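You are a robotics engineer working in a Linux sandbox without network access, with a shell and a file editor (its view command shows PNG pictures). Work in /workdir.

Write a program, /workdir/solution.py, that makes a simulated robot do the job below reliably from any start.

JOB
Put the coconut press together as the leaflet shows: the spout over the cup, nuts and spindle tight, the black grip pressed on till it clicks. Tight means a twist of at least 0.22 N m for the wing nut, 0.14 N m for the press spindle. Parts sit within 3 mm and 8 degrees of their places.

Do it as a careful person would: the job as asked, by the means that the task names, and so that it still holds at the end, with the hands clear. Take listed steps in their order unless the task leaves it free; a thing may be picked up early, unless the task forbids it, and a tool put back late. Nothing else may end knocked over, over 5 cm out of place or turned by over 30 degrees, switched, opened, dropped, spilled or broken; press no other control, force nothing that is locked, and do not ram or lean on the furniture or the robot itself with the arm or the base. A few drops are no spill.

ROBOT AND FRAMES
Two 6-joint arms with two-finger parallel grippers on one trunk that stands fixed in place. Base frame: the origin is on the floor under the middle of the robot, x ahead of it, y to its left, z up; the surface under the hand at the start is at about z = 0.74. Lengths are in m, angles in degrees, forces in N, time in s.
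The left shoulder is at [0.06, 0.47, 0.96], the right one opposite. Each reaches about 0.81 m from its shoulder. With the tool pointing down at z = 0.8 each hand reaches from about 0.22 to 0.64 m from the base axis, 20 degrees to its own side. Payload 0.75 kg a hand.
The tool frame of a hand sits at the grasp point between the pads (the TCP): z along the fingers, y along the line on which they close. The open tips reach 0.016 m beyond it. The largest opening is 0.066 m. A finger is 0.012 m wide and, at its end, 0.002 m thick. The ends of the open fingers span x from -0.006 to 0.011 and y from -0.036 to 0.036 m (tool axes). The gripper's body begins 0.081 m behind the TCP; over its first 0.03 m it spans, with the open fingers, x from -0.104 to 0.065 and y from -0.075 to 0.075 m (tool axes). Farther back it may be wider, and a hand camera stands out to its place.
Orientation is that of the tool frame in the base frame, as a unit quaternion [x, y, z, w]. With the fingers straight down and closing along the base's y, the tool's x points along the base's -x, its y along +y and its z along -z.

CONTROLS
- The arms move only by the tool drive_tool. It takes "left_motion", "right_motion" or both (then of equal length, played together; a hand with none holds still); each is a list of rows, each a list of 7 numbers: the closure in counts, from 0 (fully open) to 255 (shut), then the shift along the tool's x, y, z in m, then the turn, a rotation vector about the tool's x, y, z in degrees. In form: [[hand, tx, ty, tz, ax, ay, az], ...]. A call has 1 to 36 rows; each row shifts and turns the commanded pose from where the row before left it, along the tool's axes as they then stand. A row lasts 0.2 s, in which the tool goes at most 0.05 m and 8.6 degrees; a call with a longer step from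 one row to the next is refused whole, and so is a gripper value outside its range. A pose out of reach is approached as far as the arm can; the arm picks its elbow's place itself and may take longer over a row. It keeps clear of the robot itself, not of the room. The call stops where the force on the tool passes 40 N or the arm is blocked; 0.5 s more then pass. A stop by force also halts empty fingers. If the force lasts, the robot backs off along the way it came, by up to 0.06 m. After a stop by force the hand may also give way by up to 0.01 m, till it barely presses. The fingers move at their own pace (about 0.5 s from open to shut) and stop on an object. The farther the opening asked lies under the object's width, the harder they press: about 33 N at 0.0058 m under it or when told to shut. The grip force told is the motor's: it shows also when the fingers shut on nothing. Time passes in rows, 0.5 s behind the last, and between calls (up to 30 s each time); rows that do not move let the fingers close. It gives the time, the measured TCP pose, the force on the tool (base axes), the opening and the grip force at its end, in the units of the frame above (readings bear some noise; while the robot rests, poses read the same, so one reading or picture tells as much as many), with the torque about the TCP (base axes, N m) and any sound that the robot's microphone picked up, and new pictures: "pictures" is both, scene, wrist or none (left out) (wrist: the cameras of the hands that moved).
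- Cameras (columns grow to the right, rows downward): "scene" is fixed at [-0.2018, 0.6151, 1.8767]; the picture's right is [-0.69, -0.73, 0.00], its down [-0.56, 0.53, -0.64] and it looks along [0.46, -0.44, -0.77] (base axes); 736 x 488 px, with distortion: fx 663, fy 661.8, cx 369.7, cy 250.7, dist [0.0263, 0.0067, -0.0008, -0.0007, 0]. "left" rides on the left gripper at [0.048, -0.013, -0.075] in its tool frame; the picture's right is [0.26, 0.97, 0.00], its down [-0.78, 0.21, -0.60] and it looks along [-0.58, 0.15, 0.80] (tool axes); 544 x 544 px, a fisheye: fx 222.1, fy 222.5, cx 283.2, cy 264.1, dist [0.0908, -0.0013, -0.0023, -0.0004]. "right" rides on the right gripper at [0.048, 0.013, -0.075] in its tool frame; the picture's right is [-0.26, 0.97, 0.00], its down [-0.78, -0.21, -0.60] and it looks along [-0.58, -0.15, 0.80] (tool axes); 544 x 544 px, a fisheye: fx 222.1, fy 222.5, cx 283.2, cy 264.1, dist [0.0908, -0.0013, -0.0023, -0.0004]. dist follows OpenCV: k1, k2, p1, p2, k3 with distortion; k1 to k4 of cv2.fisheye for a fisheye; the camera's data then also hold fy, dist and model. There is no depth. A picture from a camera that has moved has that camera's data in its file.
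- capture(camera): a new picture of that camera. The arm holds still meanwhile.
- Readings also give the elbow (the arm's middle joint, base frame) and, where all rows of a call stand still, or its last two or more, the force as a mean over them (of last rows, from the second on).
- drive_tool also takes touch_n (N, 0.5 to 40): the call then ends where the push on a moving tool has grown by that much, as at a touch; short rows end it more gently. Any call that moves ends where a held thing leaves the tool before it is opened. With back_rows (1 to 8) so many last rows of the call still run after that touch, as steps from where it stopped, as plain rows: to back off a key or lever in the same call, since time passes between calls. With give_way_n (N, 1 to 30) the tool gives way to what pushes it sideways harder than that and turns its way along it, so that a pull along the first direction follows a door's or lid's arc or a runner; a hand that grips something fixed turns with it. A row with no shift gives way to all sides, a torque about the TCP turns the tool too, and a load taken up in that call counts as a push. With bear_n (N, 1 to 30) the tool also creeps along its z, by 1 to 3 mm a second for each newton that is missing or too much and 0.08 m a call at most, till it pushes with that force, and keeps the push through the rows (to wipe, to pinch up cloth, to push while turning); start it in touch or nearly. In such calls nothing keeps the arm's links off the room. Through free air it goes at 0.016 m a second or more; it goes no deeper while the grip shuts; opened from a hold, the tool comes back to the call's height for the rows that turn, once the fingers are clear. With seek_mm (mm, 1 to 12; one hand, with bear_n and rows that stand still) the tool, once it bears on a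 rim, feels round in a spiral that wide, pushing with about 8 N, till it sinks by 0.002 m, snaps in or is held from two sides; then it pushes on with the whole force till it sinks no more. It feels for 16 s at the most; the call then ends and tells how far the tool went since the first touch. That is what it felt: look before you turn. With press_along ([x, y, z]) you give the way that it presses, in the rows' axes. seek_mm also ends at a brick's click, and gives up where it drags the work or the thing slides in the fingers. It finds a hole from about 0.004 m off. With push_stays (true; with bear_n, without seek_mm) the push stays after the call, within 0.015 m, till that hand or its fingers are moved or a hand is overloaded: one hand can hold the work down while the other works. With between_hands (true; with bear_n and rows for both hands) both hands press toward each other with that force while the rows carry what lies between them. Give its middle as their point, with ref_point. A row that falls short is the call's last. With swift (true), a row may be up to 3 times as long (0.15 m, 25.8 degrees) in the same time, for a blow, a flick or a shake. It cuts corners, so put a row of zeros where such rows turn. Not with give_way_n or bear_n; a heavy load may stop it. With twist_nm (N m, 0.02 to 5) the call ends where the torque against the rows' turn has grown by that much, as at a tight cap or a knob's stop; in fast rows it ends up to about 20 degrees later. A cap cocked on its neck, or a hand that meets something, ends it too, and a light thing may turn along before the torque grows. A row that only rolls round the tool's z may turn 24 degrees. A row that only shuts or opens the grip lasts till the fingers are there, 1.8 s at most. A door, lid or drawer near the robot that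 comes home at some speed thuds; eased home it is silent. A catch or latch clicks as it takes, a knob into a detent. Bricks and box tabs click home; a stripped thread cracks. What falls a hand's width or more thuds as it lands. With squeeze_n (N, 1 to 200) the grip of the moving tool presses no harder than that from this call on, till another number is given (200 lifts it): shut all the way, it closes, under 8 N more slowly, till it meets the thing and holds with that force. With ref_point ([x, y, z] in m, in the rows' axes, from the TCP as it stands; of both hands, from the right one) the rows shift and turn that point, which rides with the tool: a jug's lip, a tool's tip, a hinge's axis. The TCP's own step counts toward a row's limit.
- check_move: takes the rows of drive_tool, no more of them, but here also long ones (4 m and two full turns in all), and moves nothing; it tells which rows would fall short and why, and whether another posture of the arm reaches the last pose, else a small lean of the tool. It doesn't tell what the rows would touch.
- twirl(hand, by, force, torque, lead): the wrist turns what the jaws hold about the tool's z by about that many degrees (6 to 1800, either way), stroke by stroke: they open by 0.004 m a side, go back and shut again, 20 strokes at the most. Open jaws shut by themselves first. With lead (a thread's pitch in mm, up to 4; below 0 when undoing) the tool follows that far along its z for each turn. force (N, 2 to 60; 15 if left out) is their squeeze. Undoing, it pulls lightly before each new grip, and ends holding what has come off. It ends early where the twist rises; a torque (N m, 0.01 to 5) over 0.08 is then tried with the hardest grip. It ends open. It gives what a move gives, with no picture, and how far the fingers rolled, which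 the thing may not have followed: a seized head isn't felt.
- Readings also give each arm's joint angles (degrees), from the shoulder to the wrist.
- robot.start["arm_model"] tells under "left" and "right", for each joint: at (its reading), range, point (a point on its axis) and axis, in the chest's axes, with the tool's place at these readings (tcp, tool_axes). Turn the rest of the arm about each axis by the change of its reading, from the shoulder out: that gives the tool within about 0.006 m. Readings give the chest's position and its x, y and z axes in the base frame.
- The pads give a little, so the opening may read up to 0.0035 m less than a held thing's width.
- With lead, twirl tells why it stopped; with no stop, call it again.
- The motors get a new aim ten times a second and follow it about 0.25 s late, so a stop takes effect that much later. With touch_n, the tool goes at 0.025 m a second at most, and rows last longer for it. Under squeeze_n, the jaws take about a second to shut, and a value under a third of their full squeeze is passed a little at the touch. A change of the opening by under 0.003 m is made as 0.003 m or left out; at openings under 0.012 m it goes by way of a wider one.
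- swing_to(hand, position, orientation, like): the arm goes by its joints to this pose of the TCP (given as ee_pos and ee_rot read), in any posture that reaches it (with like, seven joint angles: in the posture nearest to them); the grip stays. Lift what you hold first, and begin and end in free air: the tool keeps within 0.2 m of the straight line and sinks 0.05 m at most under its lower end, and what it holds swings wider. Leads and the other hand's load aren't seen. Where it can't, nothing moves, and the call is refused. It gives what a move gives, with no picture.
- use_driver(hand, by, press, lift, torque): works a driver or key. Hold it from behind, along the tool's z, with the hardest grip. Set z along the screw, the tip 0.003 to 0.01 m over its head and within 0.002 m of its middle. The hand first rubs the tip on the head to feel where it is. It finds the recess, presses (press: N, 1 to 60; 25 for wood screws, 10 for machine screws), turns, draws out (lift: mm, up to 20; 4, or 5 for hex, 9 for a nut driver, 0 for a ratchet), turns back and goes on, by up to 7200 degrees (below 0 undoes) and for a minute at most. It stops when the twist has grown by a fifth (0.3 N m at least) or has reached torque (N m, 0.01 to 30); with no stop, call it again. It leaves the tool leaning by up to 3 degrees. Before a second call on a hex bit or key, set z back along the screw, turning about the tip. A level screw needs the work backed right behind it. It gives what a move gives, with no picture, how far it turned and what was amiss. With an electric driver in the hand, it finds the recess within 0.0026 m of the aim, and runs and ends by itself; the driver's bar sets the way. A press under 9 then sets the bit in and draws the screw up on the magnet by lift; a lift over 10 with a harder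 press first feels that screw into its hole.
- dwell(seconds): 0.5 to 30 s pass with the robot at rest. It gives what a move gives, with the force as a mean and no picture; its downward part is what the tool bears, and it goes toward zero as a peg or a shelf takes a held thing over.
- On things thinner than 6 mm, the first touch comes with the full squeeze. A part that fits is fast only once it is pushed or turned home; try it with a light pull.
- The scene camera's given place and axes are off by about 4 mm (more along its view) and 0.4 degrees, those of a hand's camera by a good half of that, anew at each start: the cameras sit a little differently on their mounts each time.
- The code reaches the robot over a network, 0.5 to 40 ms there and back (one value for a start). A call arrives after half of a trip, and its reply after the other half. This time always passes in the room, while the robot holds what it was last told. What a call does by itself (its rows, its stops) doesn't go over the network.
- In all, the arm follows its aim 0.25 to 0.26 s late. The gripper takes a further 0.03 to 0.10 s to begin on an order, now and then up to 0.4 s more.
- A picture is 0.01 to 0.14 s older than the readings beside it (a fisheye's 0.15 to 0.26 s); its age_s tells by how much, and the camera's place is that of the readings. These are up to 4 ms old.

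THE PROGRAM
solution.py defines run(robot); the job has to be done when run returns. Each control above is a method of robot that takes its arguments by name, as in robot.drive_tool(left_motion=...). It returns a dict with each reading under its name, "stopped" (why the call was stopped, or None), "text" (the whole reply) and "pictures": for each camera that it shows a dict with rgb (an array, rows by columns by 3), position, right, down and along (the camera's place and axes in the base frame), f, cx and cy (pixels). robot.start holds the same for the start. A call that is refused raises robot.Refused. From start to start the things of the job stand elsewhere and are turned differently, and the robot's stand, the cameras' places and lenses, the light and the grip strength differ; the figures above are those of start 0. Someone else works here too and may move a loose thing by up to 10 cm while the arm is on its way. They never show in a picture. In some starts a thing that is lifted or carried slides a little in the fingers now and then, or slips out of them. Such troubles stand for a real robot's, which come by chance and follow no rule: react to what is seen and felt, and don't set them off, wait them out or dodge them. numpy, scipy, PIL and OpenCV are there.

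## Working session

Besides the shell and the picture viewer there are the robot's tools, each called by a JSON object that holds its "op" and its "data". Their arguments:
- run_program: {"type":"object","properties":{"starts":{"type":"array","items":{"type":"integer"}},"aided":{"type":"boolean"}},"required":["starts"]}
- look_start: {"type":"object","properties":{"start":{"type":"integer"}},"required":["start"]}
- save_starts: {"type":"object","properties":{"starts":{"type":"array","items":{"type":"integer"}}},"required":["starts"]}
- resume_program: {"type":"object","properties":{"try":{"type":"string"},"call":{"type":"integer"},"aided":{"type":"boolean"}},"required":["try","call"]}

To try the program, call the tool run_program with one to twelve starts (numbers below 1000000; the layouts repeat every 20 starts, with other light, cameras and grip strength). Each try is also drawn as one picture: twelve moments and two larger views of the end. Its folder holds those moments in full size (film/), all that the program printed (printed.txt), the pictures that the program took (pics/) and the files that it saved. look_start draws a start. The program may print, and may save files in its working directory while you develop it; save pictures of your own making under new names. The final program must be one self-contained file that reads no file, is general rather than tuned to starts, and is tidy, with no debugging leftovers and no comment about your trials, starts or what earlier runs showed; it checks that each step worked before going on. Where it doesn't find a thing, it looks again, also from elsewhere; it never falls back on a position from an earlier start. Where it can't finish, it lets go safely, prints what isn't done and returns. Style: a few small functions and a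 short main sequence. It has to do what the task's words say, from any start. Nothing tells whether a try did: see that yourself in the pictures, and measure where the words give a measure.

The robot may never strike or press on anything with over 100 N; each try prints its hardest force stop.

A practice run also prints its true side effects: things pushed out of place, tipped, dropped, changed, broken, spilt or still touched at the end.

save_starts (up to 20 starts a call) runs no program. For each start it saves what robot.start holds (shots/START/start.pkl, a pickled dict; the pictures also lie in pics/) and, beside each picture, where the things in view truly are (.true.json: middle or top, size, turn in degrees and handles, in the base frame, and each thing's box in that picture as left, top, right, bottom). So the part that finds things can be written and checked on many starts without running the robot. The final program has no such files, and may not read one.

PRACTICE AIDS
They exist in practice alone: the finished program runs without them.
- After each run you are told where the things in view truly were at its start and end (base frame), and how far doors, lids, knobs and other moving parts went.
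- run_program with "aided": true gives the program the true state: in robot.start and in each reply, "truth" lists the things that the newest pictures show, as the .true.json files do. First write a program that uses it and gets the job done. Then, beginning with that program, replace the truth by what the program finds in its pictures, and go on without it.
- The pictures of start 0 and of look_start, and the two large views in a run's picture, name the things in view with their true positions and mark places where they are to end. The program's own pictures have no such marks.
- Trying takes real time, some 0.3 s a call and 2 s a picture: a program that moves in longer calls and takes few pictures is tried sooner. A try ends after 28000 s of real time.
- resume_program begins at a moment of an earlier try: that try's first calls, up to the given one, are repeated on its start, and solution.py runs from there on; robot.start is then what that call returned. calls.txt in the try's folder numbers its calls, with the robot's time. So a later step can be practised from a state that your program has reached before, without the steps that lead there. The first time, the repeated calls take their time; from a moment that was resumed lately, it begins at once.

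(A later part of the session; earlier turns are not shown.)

{"op": "run_program", "data": {"starts": [12], "aided": true}}

```text
start 12: the program ran to its end; ended at 89 s after 61 calls; force stops 0; side effects: none; picture: runs/009_start12/film.png
truly, at the start (base frame, m): press frame middle [0.436, -0.092, 0.842], turned 14.0 degrees; milk cup middle [0.34, 0.172, 0.764], turned -85.0 degrees; milk strainer middle [0.34, 0.288, 0.755], turned -85.0 degrees; drip pan middle [0.507, 0.303, 0.757], turned -85.0 degrees; press basket middle [0.545, 0.182, 0.778], turned -85.0 degrees; plunger middle [0.443, 0.178, 0.762], turned -85.0 degrees; post spacer middle [0.502, -0.312, 0.763], turned -90.0 degrees; post spacer middle [0.502, -0.367, 0.763], turned -90.0 degrees; cross bar middle [0.577, -0.397, 0.75], turned -90.0 degrees; thick washer middle [0.432, -0.313, 0.757], turned -90.0 degrees; thick washer middle [0.432, -0.368, 0.757], turned -90.0 degrees; wing nut middle [0.357, -0.318, 0.754], turned -90.0 degrees; wing nut middle [0.357, -0.39, 0.754], turned -90.0 degrees; press spindle middle [0.503, -0.457, 0.776], turned -90.0 degrees; star grip middle [0.408, -0.468, 0.757], turned -90.0 degrees; fittings tray middle [0.467, -0.398, 0.755], turned -90.0 degrees
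truly, at the end (base frame, m): press frame middle [0.402, -0.057, 0.842], turned -8.0 degrees; milk cup middle [0.34, 0.172, 0.764], turned -85.0 degrees; milk strainer middle [0.34, 0.288, 0.755], turned -85.0 degrees; drip pan middle [0.507, 0.303, 0.757], turned -85.0 degrees; press basket middle [0.545, 0.182, 0.778], turned -85.0 degrees; plunger middle [0.443, 0.178, 0.762], turned -85.0 degrees; post spacer middle [0.502, -0.312, 0.763], turned -90.0 degrees; post spacer middle [0.502, -0.367, 0.763], turned -90.0 degrees; cross bar middle [0.577, -0.397, 0.75], turned -90.0 degrees; thick washer middle [0.432, -0.313, 0.757], turned -90.0 degrees; thick washer middle [0.432, -0.368, 0.757], turned -90.0 degrees; wing nut middle [0.357, -0.318, 0.754], turned -90.0 degrees; wing nut middle [0.357, -0.39, 0.754], turned -90.0 degrees; press spindle middle [0.503, -0.457, 0.776], turned -90.0 degrees; star grip middle [0.408, -0.468, 0.757], turned -90.0 degrees; basket tray middle [0.439, 0.246, 0.748], turned -85.0 degrees
2.04] 24.6 | tcp [ 390.02 -124.87  886.18] gap 0.0 F [ 2.9  3.5 -0.8] T [-0.04  0.06  0.  ] aim-q [-0.31 -0.6  -0.3  -0.44  0.55 -0.49]
LEG (0, -1, 0) post moved [  42.18 -113.17    0.  ] frame [ 46.78 -69.51   0.     0.     0.    31.43]
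   step [-9.49 -0.43] turn 0.1 post in tool [ 4.23 -0.04  9.12]
#47 drag: frame [ 458.89 -126.23] 24.7 | tcp [ 381.58 -128.83  889.22] gap 0.0 F [ 3.5  2.1 -1.4] T [-0.03  0.08  0.02] aim-q [-0.01 -0.82  0.22 -0.27  0.04 -0.73]
     #49 sees frame False 0.08/0.43 moved [0. 0. 0.] own [0. 0. 0. 0. 0. 0.]
   step [-10.     0.17] turn -0.0 post in tool [ 4.09 -0.3   9.22]
#49 drag: frame [ 449.74 -130.32] 24.7 | tcp [ 372.22 -132.73  889.32] gap 0.0 F [ 2.8  2.6 -1.2] T [-0.04 -0.03 -0.01] aim-q [ 0.11 -0.61 -0.08 -0.34  0.37 -0.51]
   step [-10.62   0.12] turn -0.0 post in tool [ 4.21 -0.08  9.57]
#50 drag: frame [ 440.04 -134.69] 24.6 | tcp [ 362.71 -137.13  889.66] gap 0.0 F [ 1.1  0.7 -1.6] T [ 0.05 -0.04  0.02] aim-q [ 0.14 -0.65  0.11 -0.58  0.13  0.04]
     #52 sees frame False 0.09/0.44 moved [0. 0. 0.] own [0. 0. 0. 0. 0. 0.]
   step [-11.4    2.52] turn -0.7 post in tool [ 4.2  -0.13  9.26]
#52 drag: frame [ 428.67 -138.08] 24.0 | tcp [ 351.32 -139.64  889.35] gap 0.0 F [ 1.7  2.2 -0.4] T [-0.02  0.02 -0.02] aim-q [-0.01 -0.65  0.09 -0.42  0.24 -0.29]
   step [-9.47  2.19] turn -0.6 post in tool [ 4.27 -0.13 10.18]
#53 drag: frame [ 419.16 -140.74] 23.4 | tcp [ 341.79 -141.51  890.3 ] gap 0.0 F [ 2.7  3.6 -0.9] T [ 0.07 -0.06 -0.04] aim-q [ 0.02 -0.7   0.41 -0.64  0.22  0.  ]
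     #55 sees frame False 0.10/0.41 moved [0. 0. 0.] own [0. 0. 0. 0. 0. 0.]
   step [-11.04   1.  ] turn -0.3 post in tool [ 4.21 -0.01  9.64]
#55 drag: frame [ 408.63 -144.58] 23.2 | tcp [ 331.28 -145.13  889.74] gap 0.0 F [ 2.8  1.8 -1.1] T [-0.03  0.08  0.01] aim-q [ 0.02 -0.46 -0.05 -0.49  0.33 -0.33]
   step [-11.12   1.49] turn -0.4 post in tool [ 4.22 -0.13  9.84]
#56 drag: frame [ 397.83 -148.13] 22.8 | tcp [ 320.47 -148.03  889.93] gap 0.0 F [2.1 2.6 0.3] T [-0.06  0.02  0.02] aim-q [ 0.05 -0.52  0.14 -0.23  0.08  0.06]
     #58 sees frame False 0.10/0.44 moved [0. 0. 0.] own [0. 0. 0. 0. 0. 0.]
   step [-10.75   1.11] turn -0.3 post in tool [ 4.11 -0.02  9.76]
#58 drag: frame [ 387.5  -151.67] 22.5 | tcp [ 310.03 -151.29  889.86] gap 0.0 F [ 2.4  2.2 -0.7] T [-0.05  0.04  0.02] aim-q [-0.05 -0.52  0.17 -0.3   0.04 -0.13]
LEG (-1, 0, 0) post moved [-83.77   9.09   0.  ] frame [-84.93   6.31   0.     0.     0.    -2.13]
calls 61 cpu 5
```

```bash
cd /workdir && cut -c1-200 runs/009_start12/printed.txt | grep -v "sees frame True"
```

```text
#15 holds: frame [434.67 -90.5 ] 14.6 | tcp [358.91 -76.82 881.39] gap 13.7 F [2.8 4.3 0.5] T [-0.15 -0.09 -0.02] aim-q [-0.23 -1.54  0.13  0.26  0.02 -0.16]
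   step [1.66 2.34] turn -0.6 post in tool [3.98 0.01 1.27]
#16 drag: frame [435.57 -88.68] 14.0 | tcp [359.14 -76.75 881.22] gap 13.9 F [-3.5 -7.2  1.7] T [0.33 0.06 0.04] aim-q [ 0.9   0.01 -0.25  0.39 -0.29  0.18]
   step [-0.72  5.79] turn -1.2 post in tool [ 6.69 -2.77  0.85]
#18 drag: frame [432.56 -85.98] 12.8 | tcp [358.57 -69.14 880.93] gap 13.9 F [ -6.4 -13.6   3.9] T [0.14 0.19 0.04] aim-q [ 1.38 -0.05 -0.21  0.61 -1.63  0.09]
   step [ 1.7  10.96] turn -2.9 post in tool [4.2  0.05 1.14]
#19 drag: frame [431.07 -78.88] 9.9 | tcp [355.82 -61.42 881.15] gap 13.7 F [-0.2 -6.2  0.8] T [-0.2   0.19  0.09] aim-q [ 1.53 -1.58  0.39  0.84 -1.44  0.66]
   step [-0.76 11.09] turn -3.8 post in tool [ 7.02 -2.64  0.38]
#21 drag: frame [425.59 -74.45] 6.2 | tcp [354.17 -49.07 880.81] gap 13.7 F [ -5.6 -13.7   3.8] T [0.07 0.02 0.09] aim-q [ 1.46 -0.08 -0.28  1.04 -1.15  0.32]
   step [2.02 8.68] turn -2.3 post in tool [4.19 0.18 0.68]
#22 drag: frame [425.74 -68.67] 3.9 | tcp [352.76 -43.62 880.67] gap 13.7 F [ -3.5 -13.9   4. ] T [-0.05  0.05  0.06] aim-q [ 1.94  0.04 -0.63  1.02 -0.82  0.61]
   step [-1.59 13.46] turn -4.5 post in tool [ 8.06 -2.49 -0.02]
#24 drag: frame [418.4  -62.66] -0.6 | tcp [351.44 -29.23 880.65] gap 13.4 F [ -4.2 -12.9   1.5] T [0.12 0.01 0.05] aim-q [ 1.53  0.1  -0.84  0.98 -0.48  0.19]
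   step [2.74 9.8 ] turn -2.6 post in tool [4.16 0.44 0.44]
#25 drag: frame [419.8 -56.2] -3.2 | tcp [350.43 -22.58 880.43] gap 13.2 F [ -2.3 -13.1   0.8] T [0.04 0.02 0.08] aim-q [ 2.2  -0.02 -0.81  1.08 -0.59  0.88]
   #26 drive_tool: stopped in row 4 (right hand): the held thing left the tool; the commanded pose is now the measured one 
     #27 sees frame False 0.31/0.40 moved [0. 0. 0.] own [0. 0. 0. 0. 0. 0.]
   step [8.59 7.56] turn -2.0 post in tool [4.12 0.   1.25]
#27 drag: frame [427.57 -51.63] -5.1 | tcp [359.35 -15.21 881.3 ] gap 0.0 F [0.7 0.  2. ] T [0.05 0.07 0.06] aim-q [ 0.01 -0.02  0.01  0.    0.    0.01]
     #29 sees frame False 0.31/0.38 moved [0. 0. 0.] own [0. 0. 0. 0. 0. 0.]
   step [2.12 6.49] turn -1.7 post in tool [ 4.1  -0.01  0.05]
#29 drag: frame [429.15 -47.47] -6.8 | tcp [362.03  -9.07 880.01] gap 0.0 F [ -4.4 -12.1   2.6] T [ 0.41 -0.07  0.25] aim-q [ 0.63  0.69 -0.48  0.26 -0.5   1.13]
LEG (0, 1, 0) post moved [21.6  68.42  0.  ] frame [  5.48  43.03   0.     0.     0.   -21.38]
   step [ 0.46 -6.17] turn 1.6 post in tool [ 4.15 -0.4  12.13]
#31 drag: frame [429.93 -51.64] -5.2 | tcp [361.63 -15.48 892.19] gap 0.0 F [ 6.5 12.7 -0.1] T [-0.44  0.25 -0.22] aim-q [-0.43 -1.44  1.32 -0.41 -0.03 -1.32]
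     #33 sees frame False 0.35/0.47 moved [0. 0. 0.] own [0. 0. 0. 0. 0. 0.]
   step [  1.99 -13.44] turn 3.5 post in tool [ 4.19 -0.15  8.36]
#33 drag: frame [432.79 -60.73] -1.7 | tcp [362.51 -28.82 888.4 ] gap 0.0 F [ 1.7  1.6 -1.9] T [0.03 0.   0.01] aim-q [-0.17 -1.    0.2  -0.37  0.22 -0.56]
   step [  1.68 -11.54] turn 3.0 post in tool [ 4.12 -0.28 11.63]
#34 drag: frame [435.71 -68.37] 1.3 | tcp [363.75 -40.16 891.68] gap 0.0 F [ 2.4  3.6 -0.8] T [ 0.   -0.01  0.05] aim-q [-0.18 -0.96  0.28 -0.21  0.13 -0.11]
     #36 sees frame False 0.09/0.40 moved [0. 0. 0.] own [0. 0. 0. 0. 0. 0.]
   step [  3.18 -12.07] turn 3.1 post in tool [ 4.19 -0.16 12.64]
#36 drag: frame [440.6  -76.15] 4.4 | tcp [367.21 -52.1  892.7 ] gap 0.0 F [ 2.   3.2 -0.4] T [0.03 0.03 0.06] aim-q [-0.12 -1.    0.59 -0.43 -0.16 -0.54]
   step [  1.88 -13.13] turn 3.4 post in tool [ 4.19 -0.19 11.26]
#37 drag: frame [444.79 -84.44] 7.9 | tcp [370.08 -64.72 891.33] gap 0.0 F [2.1 3.7 0. ] T [-0.1   0.04 -0.02] aim-q [-0.2  -0.85  0.11 -0.35  0.07 -0.53]
     #39 sees frame False 0.06/0.40 moved [0. 0. 0.] own [0. 0. 0. 0. 0. 0.]
   step [  1.07 -12.03] turn 3.1 post in tool [ 4.15 -0.28 11.67]
#39 drag: frame [448.44 -91.88] 11.0 | tcp [372.77 -76.23 891.73] gap 0.0 F [ 2.7  3.4 -0.9] T [-0.05  0.01  0.  ] aim-q [-0.13 -0.82  0.1  -0.43  0.09 -0.06]
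   step [  1.54 -13.99] turn 3.6 post in tool [ 4.01 -0.    1.3 ]
#40 drag: frame [ 453.42 -100.23] 14.6 | tcp [376.91 -89.46 881.32] gap 0.0 F [ 2.7  1.9 -0.5] T [-0.03  0.04  0.  ] aim-q [-0.13 -0.6   0.3  -0.41  0.02 -0.22]
     #42 sees frame False 0.07/0.40 moved [0. 0. 0.] own [0. 0. 0. 0. 0. 0.]
   step [  0.87 -12.4 ] turn 3.2 post in tool [ 4.04 -0.06  9.22]
#42 drag: frame [ 457.83 -107.46] 17.9 | tcp [ 380.73 -101.09  889.29] gap 0.0 F [ 3.2  2.8 -1.1] T [-0.08  0.05  0.01] aim-q [-0.27 -0.79  0.04 -0.24  0.15 -0.41]
   step [  0.31 -13.08] turn 3.4 post in tool [ 4.01 -0.01  1.91]
#43 drag: frame [ 462.32 -115.  ] 21.3 | tcp [ 385.08 -113.14  881.94] gap 0.0 F [ 2.3  1.9 -0.3] T [-0.01  0.02 -0.03] aim-q [-0.25 -0.23  0.17 -0.5   0.04 -0.54]
     #45 sees frame False 0.08/0.41 moved [0. 0. 0.] own [0. 0. 0. 0. 0. 0.]
   step [  0.51 -12.82] turn 3.3 post in tool [3.95 0.1  6.11]
#45 drag: frame [ 467.35 -122.04] 24.6 | tcp [ 390.02 -124.87  886.18] gap 0.0 F [ 2.9  3.5 -0.8] T [-0.04  0.06  0.  ] aim-q [-0.31 -0.6  -0.3  -0.44  0.55 -0.49]
LEG (0, -1, 0) post moved [  42.18 -113.17    0.  ] frame [ 46.78 -69.51   0.     0.     0.    31.43]
   step [-9.49 -0.43] turn 0.1 post in tool [ 4.23 -0.04  9.12]
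#47 drag: frame [ 458.89 -126.23] 24.7 | tcp [ 381.58 -128.83  889.22] gap 0.0 F [ 3.5  2.1 -1.4] T [-0.03  0.08  0.02] aim-q [-0.01 -0.82  0.22 -0.27  0.04 -0.73]
     #49 sees frame False 0.08/0.43 moved [0. 0. 0.] own [0. 0. 0. 0. 0. 0.]
   step [-10.     0.17] turn -0.0 post in tool [ 4.09 -0.3   9.22]
#49 drag: frame [ 449.74 -130.32] 24.7 | tcp [ 372.22 -132.73  889.32] gap 0.0 F [ 2.8  2.6 -1.2] T [-0.04 -0.03 -0.01] aim-q [ 0.11 -0.61 -0.08 -0.34  0.37 -0.51]
   step [-10.62   0.12] turn -0.0 post in tool [ 4.21 -0.08  9.57]
#50 drag: frame [ 440.04 -134.69] 24.6 | tcp [ 362.71 -137.13  889.66] gap 0.0 F [ 1.1  0.7 -1.6] T [ 0.05 -0.04  0.02] aim-q [ 0.14 -0.65  0.11 -0.58  0.13  0.04]
     #52 sees frame False 0.09/0.44 moved [0. 0. 0.] own [0. 0. 0. 0. 0. 0.]
   step [-11.4    2.52] turn -0.7 post in tool [ 4.2  -0.13  9.26]
#52 drag: frame [ 428.67 -138.08] 24.0 | tcp [ 351.32 -139.64  889.35] gap 0.0 F [ 1.7  2.2 -0.4] T [-0.02  0.02 -0.02] aim-q [-0.01 -0.65  0.09 -0.42  0.24 -0.29]
   step [-9.47  2.19] turn -0.6 post in tool [ 4.27 -0.13 10.18]
#53 drag: frame [ 419.16 -140.74] 23.4 | tcp [ 341.79 -141.51  890.3 ] gap 0.0 F [ 2.7  3.6 -0.9] T [ 0.07 -0.06 -0.04] aim-q [ 0.02 -0.7   0.41 -0.64  0.22  0.  ]
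     #55 sees frame False 0.10/0.41 moved [0. 0. 0.] own [0. 0. 0. 0. 0. 0.]
   step [-11.04   1.  ] turn -0.3 post in tool [ 4.21 -0.01  9.64]
#55 drag: frame [ 408.63 -144.58] 23.2 | tcp [ 331.28 -145.13  889.74] gap 0.0 F [ 2.8  1.8 -1.1] T [-0.03  0.08  0.01] aim-q [ 0.02 -0.46 -0.05 -0.49  0.33 -0.33]
   step [-11.12   1.49] turn -0.4 post in tool [ 4.22 -0.13  9.84]
#56 drag: frame [ 397.83 -148.13] 22.8 | tcp [ 320.47 -148.03  889.93] gap 0.0 F [2.1 2.6 0.3] T [-0.06  0.02  0.02] aim-q [ 0.05 -0.52  0.14 -0.23  0.08  0.06]
     #58 sees frame False 0.10/0.44 moved [0. 0. 0.] own [0. 0. 0. 0. 0. 0.]
   step [-10.75   1.11] turn -0.3 post in tool [ 4.11 -0.02  9.76]
#58 drag: frame [ 387.5  -151.67] 22.5 | tcp [ 310.03 -151.29  889.86] gap 0.0 F [ 2.4  2.2 -0.7] T [-0.05  0.04  0.02] aim-q [-0.05 -0.52  0.17 -0.3   0.04 -0.13]
LEG (-1, 0, 0) post moved [-83.77   9.09   0.  ] frame [-84.93   6.31   0.     0.     0.    -2.13]
calls 61 cpu 5
```

```bash
cd /workdir; ls; ls p runs | head -80; wc -l p/*.py
```

```text
build.py
dev.py
p
pics
runs
shots
solution.py
src
start0
tmp
p:
a_geometry.py
b_vision.py
c_shapes.py
d_world.py
e_plan.py
f_bench.py
g_frame.py
x1.py
x2.py
x3.py
x4.py
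x5.py
zz_debug.py

runs:
002_start0
003_start0
004_start0
005_start0
006_start1
006_start2
006_start3
006_start5
006_start8
006_start9
007_start16
007_start2
007_start4
007_start8
007_start9
008_start12
008_start2
009_start12
  114 p/a_geometry.py
  291 p/b_vision.py
  134 p/c_shapes.py
  264 p/d_world.py
   92 p/e_plan.py
   98 p/f_bench.py
  117 p/g_frame.py
   56 p/x1.py
   19 p/x2.py
   11 p/x3.py
   51 p/x4.py
   36 p/x5.py
  112 p/zz_debug.py
 1395 total
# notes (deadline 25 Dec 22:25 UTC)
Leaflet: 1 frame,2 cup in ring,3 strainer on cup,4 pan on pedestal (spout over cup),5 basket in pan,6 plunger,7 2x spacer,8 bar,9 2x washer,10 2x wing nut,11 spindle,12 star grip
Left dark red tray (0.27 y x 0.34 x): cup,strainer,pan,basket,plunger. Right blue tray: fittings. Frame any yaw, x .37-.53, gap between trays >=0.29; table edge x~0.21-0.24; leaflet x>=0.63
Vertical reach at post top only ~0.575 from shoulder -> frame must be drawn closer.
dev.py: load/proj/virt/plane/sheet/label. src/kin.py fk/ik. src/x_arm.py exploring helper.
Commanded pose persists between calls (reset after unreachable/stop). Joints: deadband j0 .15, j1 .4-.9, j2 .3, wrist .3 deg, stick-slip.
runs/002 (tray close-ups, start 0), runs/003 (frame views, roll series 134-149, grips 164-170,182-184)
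src/vis.py: View, Shape (edges+occluders), Fit (edge fit). src/models.py: finger_outline (mount calibration; tip x -1.1..8.8, z 16.4, inner face slopes 5.7deg), finger_bulk. dev.bundle() refines shape params. dev.pairs(run) maps pics->log entries; dev.mount_of.
Frame (own axes, x along .2): plate h 8, pedestal r28 top z71 at y=+30, posts x=+-75.7 y=30 (foot r11.6 z14, lower r7 to z134, upper r4 to 204), ring y=-54 r 26..28 z~14. Reading error smooth (joint offsets ~2deg wrist), repeatable .4mm.
```

```bash
cd /workdir; cat p/a_geometry.py p/b_vision.py
```

```text
"""Assembles the coconut press with two arms, guided by the hand cameras.

Every thing is a small edge model that is fitted to the pictures. One Kalman filter holds the things' poses
together with the errors of the arms' readings, so that each picture also calibrates the arm that took it.
"""
import cv2
import numpy as np
from scipy.linalg import block_diag
from scipy.ndimage import maximum_filter
from scipy.signal import fftconvolve
from scipy.spatial import ConvexHull
from scipy.spatial.transform import Rotation

X, Y, Z = np.eye(3)
MM, DEG = 0.001, np.pi / 180
TABLE = 0.74
inv, norm = np.linalg.inv, np.linalg.norm


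class Trouble(Exception):
    """A step has not worked."""


# ---------------------------------------------------------------- poses

def turn(vector):
    return cv2.Rodrigues(np.asarray(vector, float))[0]


def pose(place=(0, 0, 0), axes=None):
    T = np.eye(4)
    T[:3, 3] = place
    if axes is not None:
        T[:3, :3] = axes
    return T


def flat(x=0.0, y=0.0, z=0.0, yaw=0.0):
    return pose((x, y, z), turn(Z * yaw))


def raised(T, height):
    return pose(Z * height) @ T


def apply(T, points):
    return np.asarray(points, float) @ T[:3, :3].T + T[:3, 3]


def nudge(T, d):
    """T shifted and turned by the six numbers d, in its own axes."""
    return T @ pose(d[:3], turn(d[3:]))


def between(A, B):
    """The six numbers by which A has to be nudged to give B."""
    D = inv(A) @ B
    return np.r_[D[:3, 3], Rotation.from_matrix(D[:3, :3]).as_rotvec()]


def yaw_of(T):
    return np.arctan2(T[1, 0] - T[0, 1], T[0, 0] + T[1, 1])


def tilt_of(T):
    return np.arccos(min(1.0, abs(T[2, 2])))


def wrapped(angle, period=2 * np.pi):
    return (angle + period / 2) % period - period / 2


def unit(v):
    return v / (norm(v, axis=-1, keepdims=True) + 1e-12)


def spread(mm, deg):
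    return np.r_[np.ones(3) * mm * MM, np.ones(3) * deg * DEG]


def pointing(place, yaw=0.0, lean=0.0):
    """A tool pose: fingers down, the camera facing along yaw, the tips leaning that way by lean."""
    return pose(place, turn(Z * yaw) @ turn(Y * (np.pi - lean)))


# ---------------------------------------------------------------- the arms' links

UPPER, FORE, HAND, BEND = 0.30594, 0.3, 0.1997, np.arctan2(0.06, 0.3)
LOWEST, HIGHEST = np.radians([[-170, -100, 24, -170, 8, -170], [170, 66, 174, 170, 122, 170]])


def tool_at(shoulder, q):
    base = turn(Z * q[0])
    forearm = base @ turn(Y * (q[1] + q[2]))
    axes = forearm @ turn(Z * q[3]) @ turn(Y * q[4]) @ turn(Z * q[5])
    return pose(shoulder + base @ turn(Y * (q[1] + BEND))[:, 2] * UPPER + forearm[:, 2] * FORE + axes[:, 2] * HAND, axes)


def point_slope(q, point):
    """How a point that rides with the tool moves with each joint."""
    return np.array([apply(tool_at(0, q + d) - tool_at(0, q), point) for d in 1e-6 * np.eye(6)]).T / 1e-6


def joints_for(shoulder, T):
    """The joint angles for a tool pose; the elbow comes out straight where the pose is too far."""
    wrist = T[:3, 3] - T[:3, 2] * HAND - shoulder
    bend = np.arccos(min(1.0, (wrist @ wrist - UPPER ** 2 - FORE ** 2) / (2 * UPPER * FORE)))
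    waist = np.arctan2(wrist[1], wrist[0])
    upper = np.arctan2(norm(wrist[:2]), wrist[2]) - np.arctan2(FORE * np.sin(bend), UPPER + FORE * np.cos(bend))
    M = (turn(Z * waist) @ turn(Y * (upper + bend))).T @ T[:3, :3]
    return np.array([waist, upper - BEND, bend + BEND, np.arctan2(M[1, 2], M[0, 2]),
                     np.arccos(np.clip(M[2, 2], -1, 1)), np.arctan2(M[2, 1], -M[2, 0])])


from a_geometry import *
# ---------------------------------------------------------------- pictures and edge models

class View:
    """One fisheye picture: its lens and its colour layers."""

    def __init__(self, pic):
        self.pic = pic
        rgb = pic["rgb"].astype(np.float32)
        lum = rgb.mean(2)
        grey = (np.ptp(rgb, axis=2) < 0.3 * lum) & (lum > 70) & (rgb.max(2) < 245)
        white = np.median(rgb[grey] / lum[grey, None], 0) if grey.sum() > 500 else np.ones(3)
        self.rgb = rgb = (rgb / white).astype(np.float32)
        layers = np.dstack([rgb.mean(2), rgb[..., 0] - rgb[..., 1], rgb[..., 2] - rgb[..., 1]])
        self.layers = cv2.GaussianBlur(layers, (0, 0), 0.6)

    def pixels(self, Q):
        """Where points given in the camera's axes show."""
        pic, k = self.pic, self.pic["dist"]
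        r = np.hypot(Q[..., 0], Q[..., 1]) + 1e-12
        a = np.arctan2(r, Q[..., 2])
        s = a * np.polyval([k[3], k[2], k[1], k[0], 1], a * a) / r
        return np.stack([pic["f"] * Q[..., 0] * s + pic["cx"], pic["fy"] * Q[..., 1] * s + pic["cy"]], -1)

    def inside(self, uv, margin=4):
        h, w = self.rgb.shape[:2]
        u, v = uv[..., 0], uv[..., 1]
        return ((np.hypot(u - self.pic["cx"], v - self.pic["cy"]) < 272 - margin)
                & (u > margin) & (v > margin) & (u < w - margin) & (v < min(h, 440) - margin))

    def at(self, image, uv):
        shape = uv.shape[:-1]
        flat_uv = uv.reshape(-1, 2).astype(np.float32)
        count = len(flat_uv)
        grid = np.resize(flat_uv, (count // 1000 + 1, 1000, 2))
        out = cv2.remap(image, grid, None, cv2.INTER_CUBIC, borderMode=cv2.BORDER_REPLICATE)
        return out.reshape((-1,) + image.shape[2:])[:count].reshape(shape + image.shape[2:])


# An edge's kind says what is greater on its inner side than on its outer side.
LIGHT, DARK, RED, UNRED, BLUE, UNBLUE, ANY = range(7)


class Shape:
    """A rigid thing as edges to look for and solids that hide what lies behind them."""

    def __init__(self, step=0.003):
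        self.step, self.fixed, self.walls, self.tubes, self.bands, self.hulls, self.creases = step, [], [], [], [], [], []

    def line(self, a, b, kind, weight=1.0, facing=None):
        """A straight edge; seen from above, its inner side is on the left of the way from a to b."""
        a, b = np.array(a, float), np.array(b, float)
        n = max(2, int(norm(b - a) / self.step))
        P = a + np.outer((np.arange(n) + 0.5) / n, b - a)
        self._add(P, np.tile(unit(b - a), (n, 1)), kind, weight, facing)
        return self

    def circle(self, r, z, kind, weight=1.0, at=(0, 0), facing=None):
        n = max(16, int(2 * np.pi * r / self.step))
        a = (np.arange(n) + 0.5) * 2 * np.pi / n
        out = np.c_[np.cos(a), np.sin(a), 0 * a]
        self._add(out * r + [at[0], at[1], z], np.cross(Z, out), kind, weight, facing)
        return self

    def _add(self, P, T, kind, weight, facing):
        self.fixed.append((P, T, kind, weight, facing))

    def wall(self, r0, z0, r1, z1, kind, weight=1.0, at=(0, 0)):
        """The two outlines of an upright round wall."""
        self.walls.append((np.array([at[0], at[1], 0.0]), r0, z0, r1, z1, kind, weight))
        return self

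    def lathe(self, profile, at=(0, 0)):
        self.bands += [(at[0], at[1], *a, *b) for a, b in zip(profile, profile[1:])]
        return self

    def box(self, low, high):
        return self.hull([(x, y, z) for x in (low[0], high[0]) for y in (low[1], high[1]) for z in (low[2], high[2])])

    def hull(self, corners, kind=None, pairs=()):
        """A convex solid; the edges between the given pairs of corners count where they are its outline."""
        corners = np.array(corners, float)
        self.hulls.append(ConvexHull(corners).equations)
        for i, j in pairs:
            n = max(2, int(norm(corners[j] - corners[i]) / self.step))
            P = corners[i] + np.outer((np.arange(n) + 0.5) / n, corners[j] - corners[i])
            self.creases.append((P, corners, kind))
        return self

    def edges(self, eye):
        """Points, tangents, kinds and weights of the edges, for a camera at eye."""
        out = []
        for P, T, kind, weight, facing in self.fixed:
            keep = np.ones(len(P), bool)
            if facing is not None:
                keep = np.sum(unit(eye - P) * np.cross(T, Z), 1) * facing > (0.05 if facing > 0 else -0.05)
            out.append((P[keep], T[keep], kind, weight))
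        for P, corners, kind in self.creases:
            way = unit(P[-1] - P[0])
            side = (corners - P[0]) @ unit(np.cross(way, eye - P[0]))
            if side.max() < 1e-4 or side.min() > -1e-4:
                out.append((P, np.tile(way * -np.sign(side.sum()), (len(P), 1)), kind, 1))
        for P, T, r, kind, weight in self.tubes:
            out.append((P + r * unit(np.cross(T, eye - P)), T, kind, weight))
        for c, r0, z0, r1, z1, kind, weight in self.walls:
            e, slope = eye - c, (r1 - r0) / (z1 - z0)
            cos = (r0 + slope * (e[2] - z0)) / (np.hypot(e[0], e[1]) + 1e-9)
            if abs(cos) > 0.8:
                continue
            n = max(2, int((z1 - z0) / self.step))
            for side in (1, -1):
                a = np.arctan2(e[1], e[0]) + side * np.arccos(cos)
                way = np.array([np.cos(a), np.sin(a), 0])
                low, high = c + way * r0 + Z * z0, c + way * r1 + Z * z1
                P = low + np.outer((np.arange(n) + 0.5) / n, high - low)
                out.append((P, np.tile(side * unit(high - low), (n, 1)), kind, weight))
        return (np.vstack([o[0] for o in out]), np.vstack([o[1] for o in out]),
                np.concatenate([np.full(len(o[0]), o[2]) for o in out]),
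                np.concatenate([np.full(len(o[0]), float(o[3])) for o in out]))

    def skin(self, step=0.01):
        """Points spread over the round solids and along the fixed edges."""
        points = [P[::int(step / self.step)] for P, *_ in self.fixed]
        for x, y, r0, z0, r1, z1 in self.bands:
            for r, z in np.linspace((r0, z0), (r1, z1), int(np.hypot(r1 - r0, z1 - z0) / step) + 2):
                a = np.linspace(0, 2 * np.pi, int(2 * np.pi * r / step) + 4)[1:]
                points.append(np.c_[x + r * np.cos(a), y + r * np.sin(a), z + 0 * a])
        return np.vstack(points)

    def hides(self, eye, P, slack=0.002):
        """Which of the points P are hidden from eye by this thing."""
        D = P - eye
        last = 1 - slack / norm(D, axis=1)
        hidden = np.zeros(len(P), bool)
        with np.errstate(divide="ignore", invalid="ignore"):
            for faces in self.hulls:
                rate = D @ faces[:, :3].T
                t = -(faces[:, :3] @ eye + faces[:, 3] + 5e-5) / rate
                enter, leave = np.where(rate < 0, t, -np.inf).max(1), np.where(rate >= 0, t, np.inf).min(1)
                hidden |= (enter < leave) & (enter < last) & (leave > 0)
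            for x, y, r0, z0, r1, z1 in self.bands:
                e = eye - [x, y, 0]
                if z0 == z1:
                    t = (z0 - e[2]) / D[:, 2]
                    r = np.hypot(e[0] + t * D[:, 0], e[1] + t * D[:, 1])
                    hidden |= (t > 0) & (t < last) & (r >= min(r0, r1)) & (r < max(r0, r1) - 1e-5)
                    continue
                slope = (r1 - r0) / (z1 - z0)
                r = r0 - 2e-5 + slope * (e[2] - z0)
                a = D[:, 0] ** 2 + D[:, 1] ** 2 - (slope * D[:, 2]) ** 2
                b = D[:, :2] @ e[:2] - r * slope * D[:, 2]
                root = np.sqrt(b * b - a * (e[:2] @ e[:2] - r * r))
                for t in ((-b - root) / a, (-b + root) / a):
                    z = e[2] + t * D[:, 2]
                    hidden |= (t > 0) & (t < last) & (z > min(z0, z1)) & (z < max(z0, z1))
        return hidden


def visible_edges(view, shape, T, others=()):
    """The edges of a thing at T (camera's axes) that show beside the other things, and what share of it they are."""
    eye = inv(T)[:3, 3]
    P, tangent, kind, weight = shape.edges(eye)
    Q, facing = apply(T, P), ~shape.hides(eye, P)
    keep = facing & view.inside(view.pixels(Q))
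    for other, place in others:
        back = inv(place)
        keep &= ~other.hides(back[:3, 3], apply(back, Q))
    return P[keep], tangent[keep], kind[keep], weight[keep], keep.sum() / max(1, facing.sum())


def edge_lines(view, T, P, tangent):
    """Pixels, outward normals and lengths in pixels for each metre of edge points."""
    uv = view.pixels(apply(T, P))
    way = (view.pixels(apply(T, P + 1e-5 * tangent)) - uv) / 1e-5
    length = norm(way, axis=-1)
    return uv, np.stack([-way[..., 1], way[..., 0]], -1) / length[..., None], length


def contrast(view, uv, normal, kind):
    """How strongly the picture shows an edge of this kind at uv, relative to the light there."""
    a, b = view.at(view.layers, uv - 0.6 * normal), view.at(view.layers, uv + 0.6 * normal)
    d = a - b
    choices = [d[..., 0], -d[..., 0], d[..., 1], -d[..., 1], d[..., 2], -d[..., 2],
               np.sqrt(d[..., 0] ** 2 + 0.3 * d[..., 1] ** 2 + 0.3 * d[..., 2] ** 2)]
    return np.choose(np.broadcast_to(kind, d.shape[:-1]), choices), (a[..., 0] + b[..., 0]) / 2


def edge_candidates(view, uv, normal, kind, reach):
    """For each edge point the offsets along its normal at which the picture has such an edge, and their worth."""
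    offsets = np.arange(-reach - 1, reach + 1.01, 0.5)
    along = np.c_[normal[:, 1], -normal[:, 0]]
    grid = uv[:, None, None] + offsets[:, None, None] * normal[:, None, None] + np.array([-1, 0, 1])[:, None] * along[:, None, None]
    c, lum = contrast(view, grid, normal[:, None, None], kind[:, None, None])
    c, lum = c.mean(2), lum.mean(2)
    left, mid, right = c[:, :-2], c[:, 1:-1], c[:, 2:]
    peak = (mid > left) & (mid >= right) & (mid > 1.5)
    strength = np.where(peak, mid / (lum[:, 1:-1] + 40), 0)
    place = offsets[1:-1] + 0.25 * (left - right) / np.minimum(left - 2 * mid + right, -1e-6)
    best = np.argsort(-strength, 1)[:, :max(2, int(reach / 2.5))]
    strength = np.take_along_axis(strength, best, 1)
    return np.where(strength > 0, np.take_along_axis(place, best, 1), 1e3), strength ** 2 / (strength ** 2 + 0.05 ** 2)


class Fit:
    """The pose of a thing in the camera's axes, fitted to its edges near a guess."""

    def __init__(self, view, shape, guess, cov, others=(), riders=(), start=None):
        root = np.linalg.cholesky(cov)
        self.T, self.cov, self.score, self.shown = guess if start is None else start, cov, 0.0, 0.0
        for stage in range(0 if start is None else 1, 3):
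            blockers = list(others) + [(s, self.T @ place) for s, place in riders]
            P, tangent, kind, weight, shown = visible_edges(view, shape, self.T, blockers)
            if len(P) < 8:
                return
            uv, normal, length = edge_lines(view, self.T, P, tangent)
            weight = weight * np.minimum(1, length * shape.step / 3)
            J = np.stack([np.sum((view.pixels(apply(nudge(self.T, d), P)) - uv) * normal, 1) / 1e-5
                          for d in 1e-5 * np.eye(6)], 1)
            A = J @ root
            now = np.linalg.solve(root, between(guess, self.T))
            wide = np.clip(2.5 * np.percentile(norm(A, axis=1), 80), 3, 45)
            span = wide if stage == 0 else min(wide, 7 - 2 * stage)
            offset, worth = edge_candidates(view, uv, normal, kind, np.ceil(span))
            starts = self._starts(A, offset, worth, weight) if stage == 0 else np.zeros((1, 6))
            widths = [w for w in (8, 5, 3, 2, 1.5, 1, 0.8, 0.7, 0.7) if w <= max(1, span / 3)]
            step, match, hold = self._settle(A, offset, worth, weight, now, starts, widths)
            self.T = nudge(self.T, root @ step)
        self.score, self.shown = np.sum(weight * match) / weight.sum(), shown
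        self.cov = root @ inv(np.eye(6) + A.T @ (hold[:, None] * A)) @ root.T

    def merit(self):
        """The score, lowered where only a part of the thing shows."""
        return self.score - 0.5 * (1 - self.shown) ** 2

    @staticmethod
    def _starts(A, offset, worth, weight):
        """The most promising of many poses spread as widely as the guess is unsure."""
        tries = np.random.default_rng(0).normal(size=(3000, 6))
        tries[0] = 0
        some = slice(None, None, len(A) // 150 + 1)
        width = np.clip(0.3 * np.median(norm(A, axis=1)), 0.8, 4)
        miss = (offset[some] - (tries @ A[some].T)[..., None]).astype(np.float32)
        score = (worth[some] * np.exp(-0.5 * (miss / width) ** 2)).max(2) @ weight[some]
        return tries[np.argsort(-score)[:24]]

    @staticmethod
    def _settle(A, offset, worth, weight, now, steps, widths):
        trust = weight * min(1.0, 60 / weight.sum()) / 0.5 ** 2
        for width in widths:
            miss = offset - (steps @ A.T)[..., None]
            pull = worth / (1 + (miss / (1.5 * width)) ** 2) ** 2
            pick = pull.argmax(2)[..., None]
            match = np.take_along_axis(pull, pick, 2)[..., 0]
            aim = np.take_along_axis(np.broadcast_to(offset, miss.shape), pick, 2)[..., 0]
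            hold = match * trust / max(1, width) ** 2
            H = np.einsum("kn,ni,nj->kij", hold, A, A, optimize=True) + np.eye(6)
            steps = np.linalg.solve(H, ((hold * aim) @ A - now)[..., None])[..., 0]
        best = np.argmax(match @ trust * 0.25 - 0.5 * np.sum((now + steps) ** 2, 1))
        return steps[best], match[best], hold[best]


def likely_places(view, camera, shape, foot, region, yaws, cell):
    """Scores and poses, the best first, at which the picture shows the upper edges of a shape standing at foot."""
    P, tangent, kind, weight = shape.edges(Z)
    shown = ~shape.hides(Z, P) & (abs(tangent[:, 2]) < 0.5)
    P, kind, weight = P[shown], kind[shown], weight[shown] / weight[shown].sum()
    spots, inward, levels = P @ [1, 1j, 0] / cell, tangent[shown] @ [1j, -1, 0], np.round(P[:, 2] / (3 * cell))
    rim = int(abs(spots).max()) + 2
    xs, ys = (np.arange(low - rim * cell, high + rim * cell, cell) for low, high in region)
    grid = np.stack(np.meshgrid(xs, ys, [foot], indexing="ij"), -1)[:, :, 0]
    score = np.zeros((len(yaws), len(xs) - 2 * rim, len(ys) - 2 * rim))
    for level, sort in set(zip(levels, kind)):
        here = (levels == level) & (kind == sort)
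        uv = view.pixels(apply(inv(camera), grid + Z * P[here, 2].mean()))
        image = cv2.GaussianBlur(view.at(view.layers, uv), (0, 0), 0.7)
        dx, dy = np.gradient(image, axis=(0, 1))
        slope = (dx + 1j * dy) / (image[..., :1] + 40) * view.inside(uv)[..., None]
        if sort == ANY:
            power, field = 2, (slope ** 2).sum(2) / ((abs(slope) ** 2).sum(2) + 0.03 ** 2)
        else:
            power, field = 1, (-1) ** sort * slope[..., sort // 2] / np.hypot(abs(slope[..., sort // 2]), 0.03)
        for layer, spin in zip(score, np.exp(1j * np.array(yaws))):
            at, kernel = np.round(spots[here] * spin), np.zeros((2 * rim + 1,) * 2, complex)
            index = rim - at.real.astype(int), rim - at.imag.astype(int)
            np.add.at(kernel, index, weight[here] * np.conj(inward[here] * spin) ** power)
            layer += fftconvolve(field, kernel, "valid").real
    peaks = np.argwhere(score == maximum_filter(score, (5, 7, 7), mode=("wrap", "nearest", "nearest")))
    peaks = peaks[np.argsort(-score[tuple(peaks.T)])]
    return [(score[k, i, j], flat(xs[i + rim], ys[j + rim], foot, yaws[k])) for k, i, j in peaks[:20]]
```

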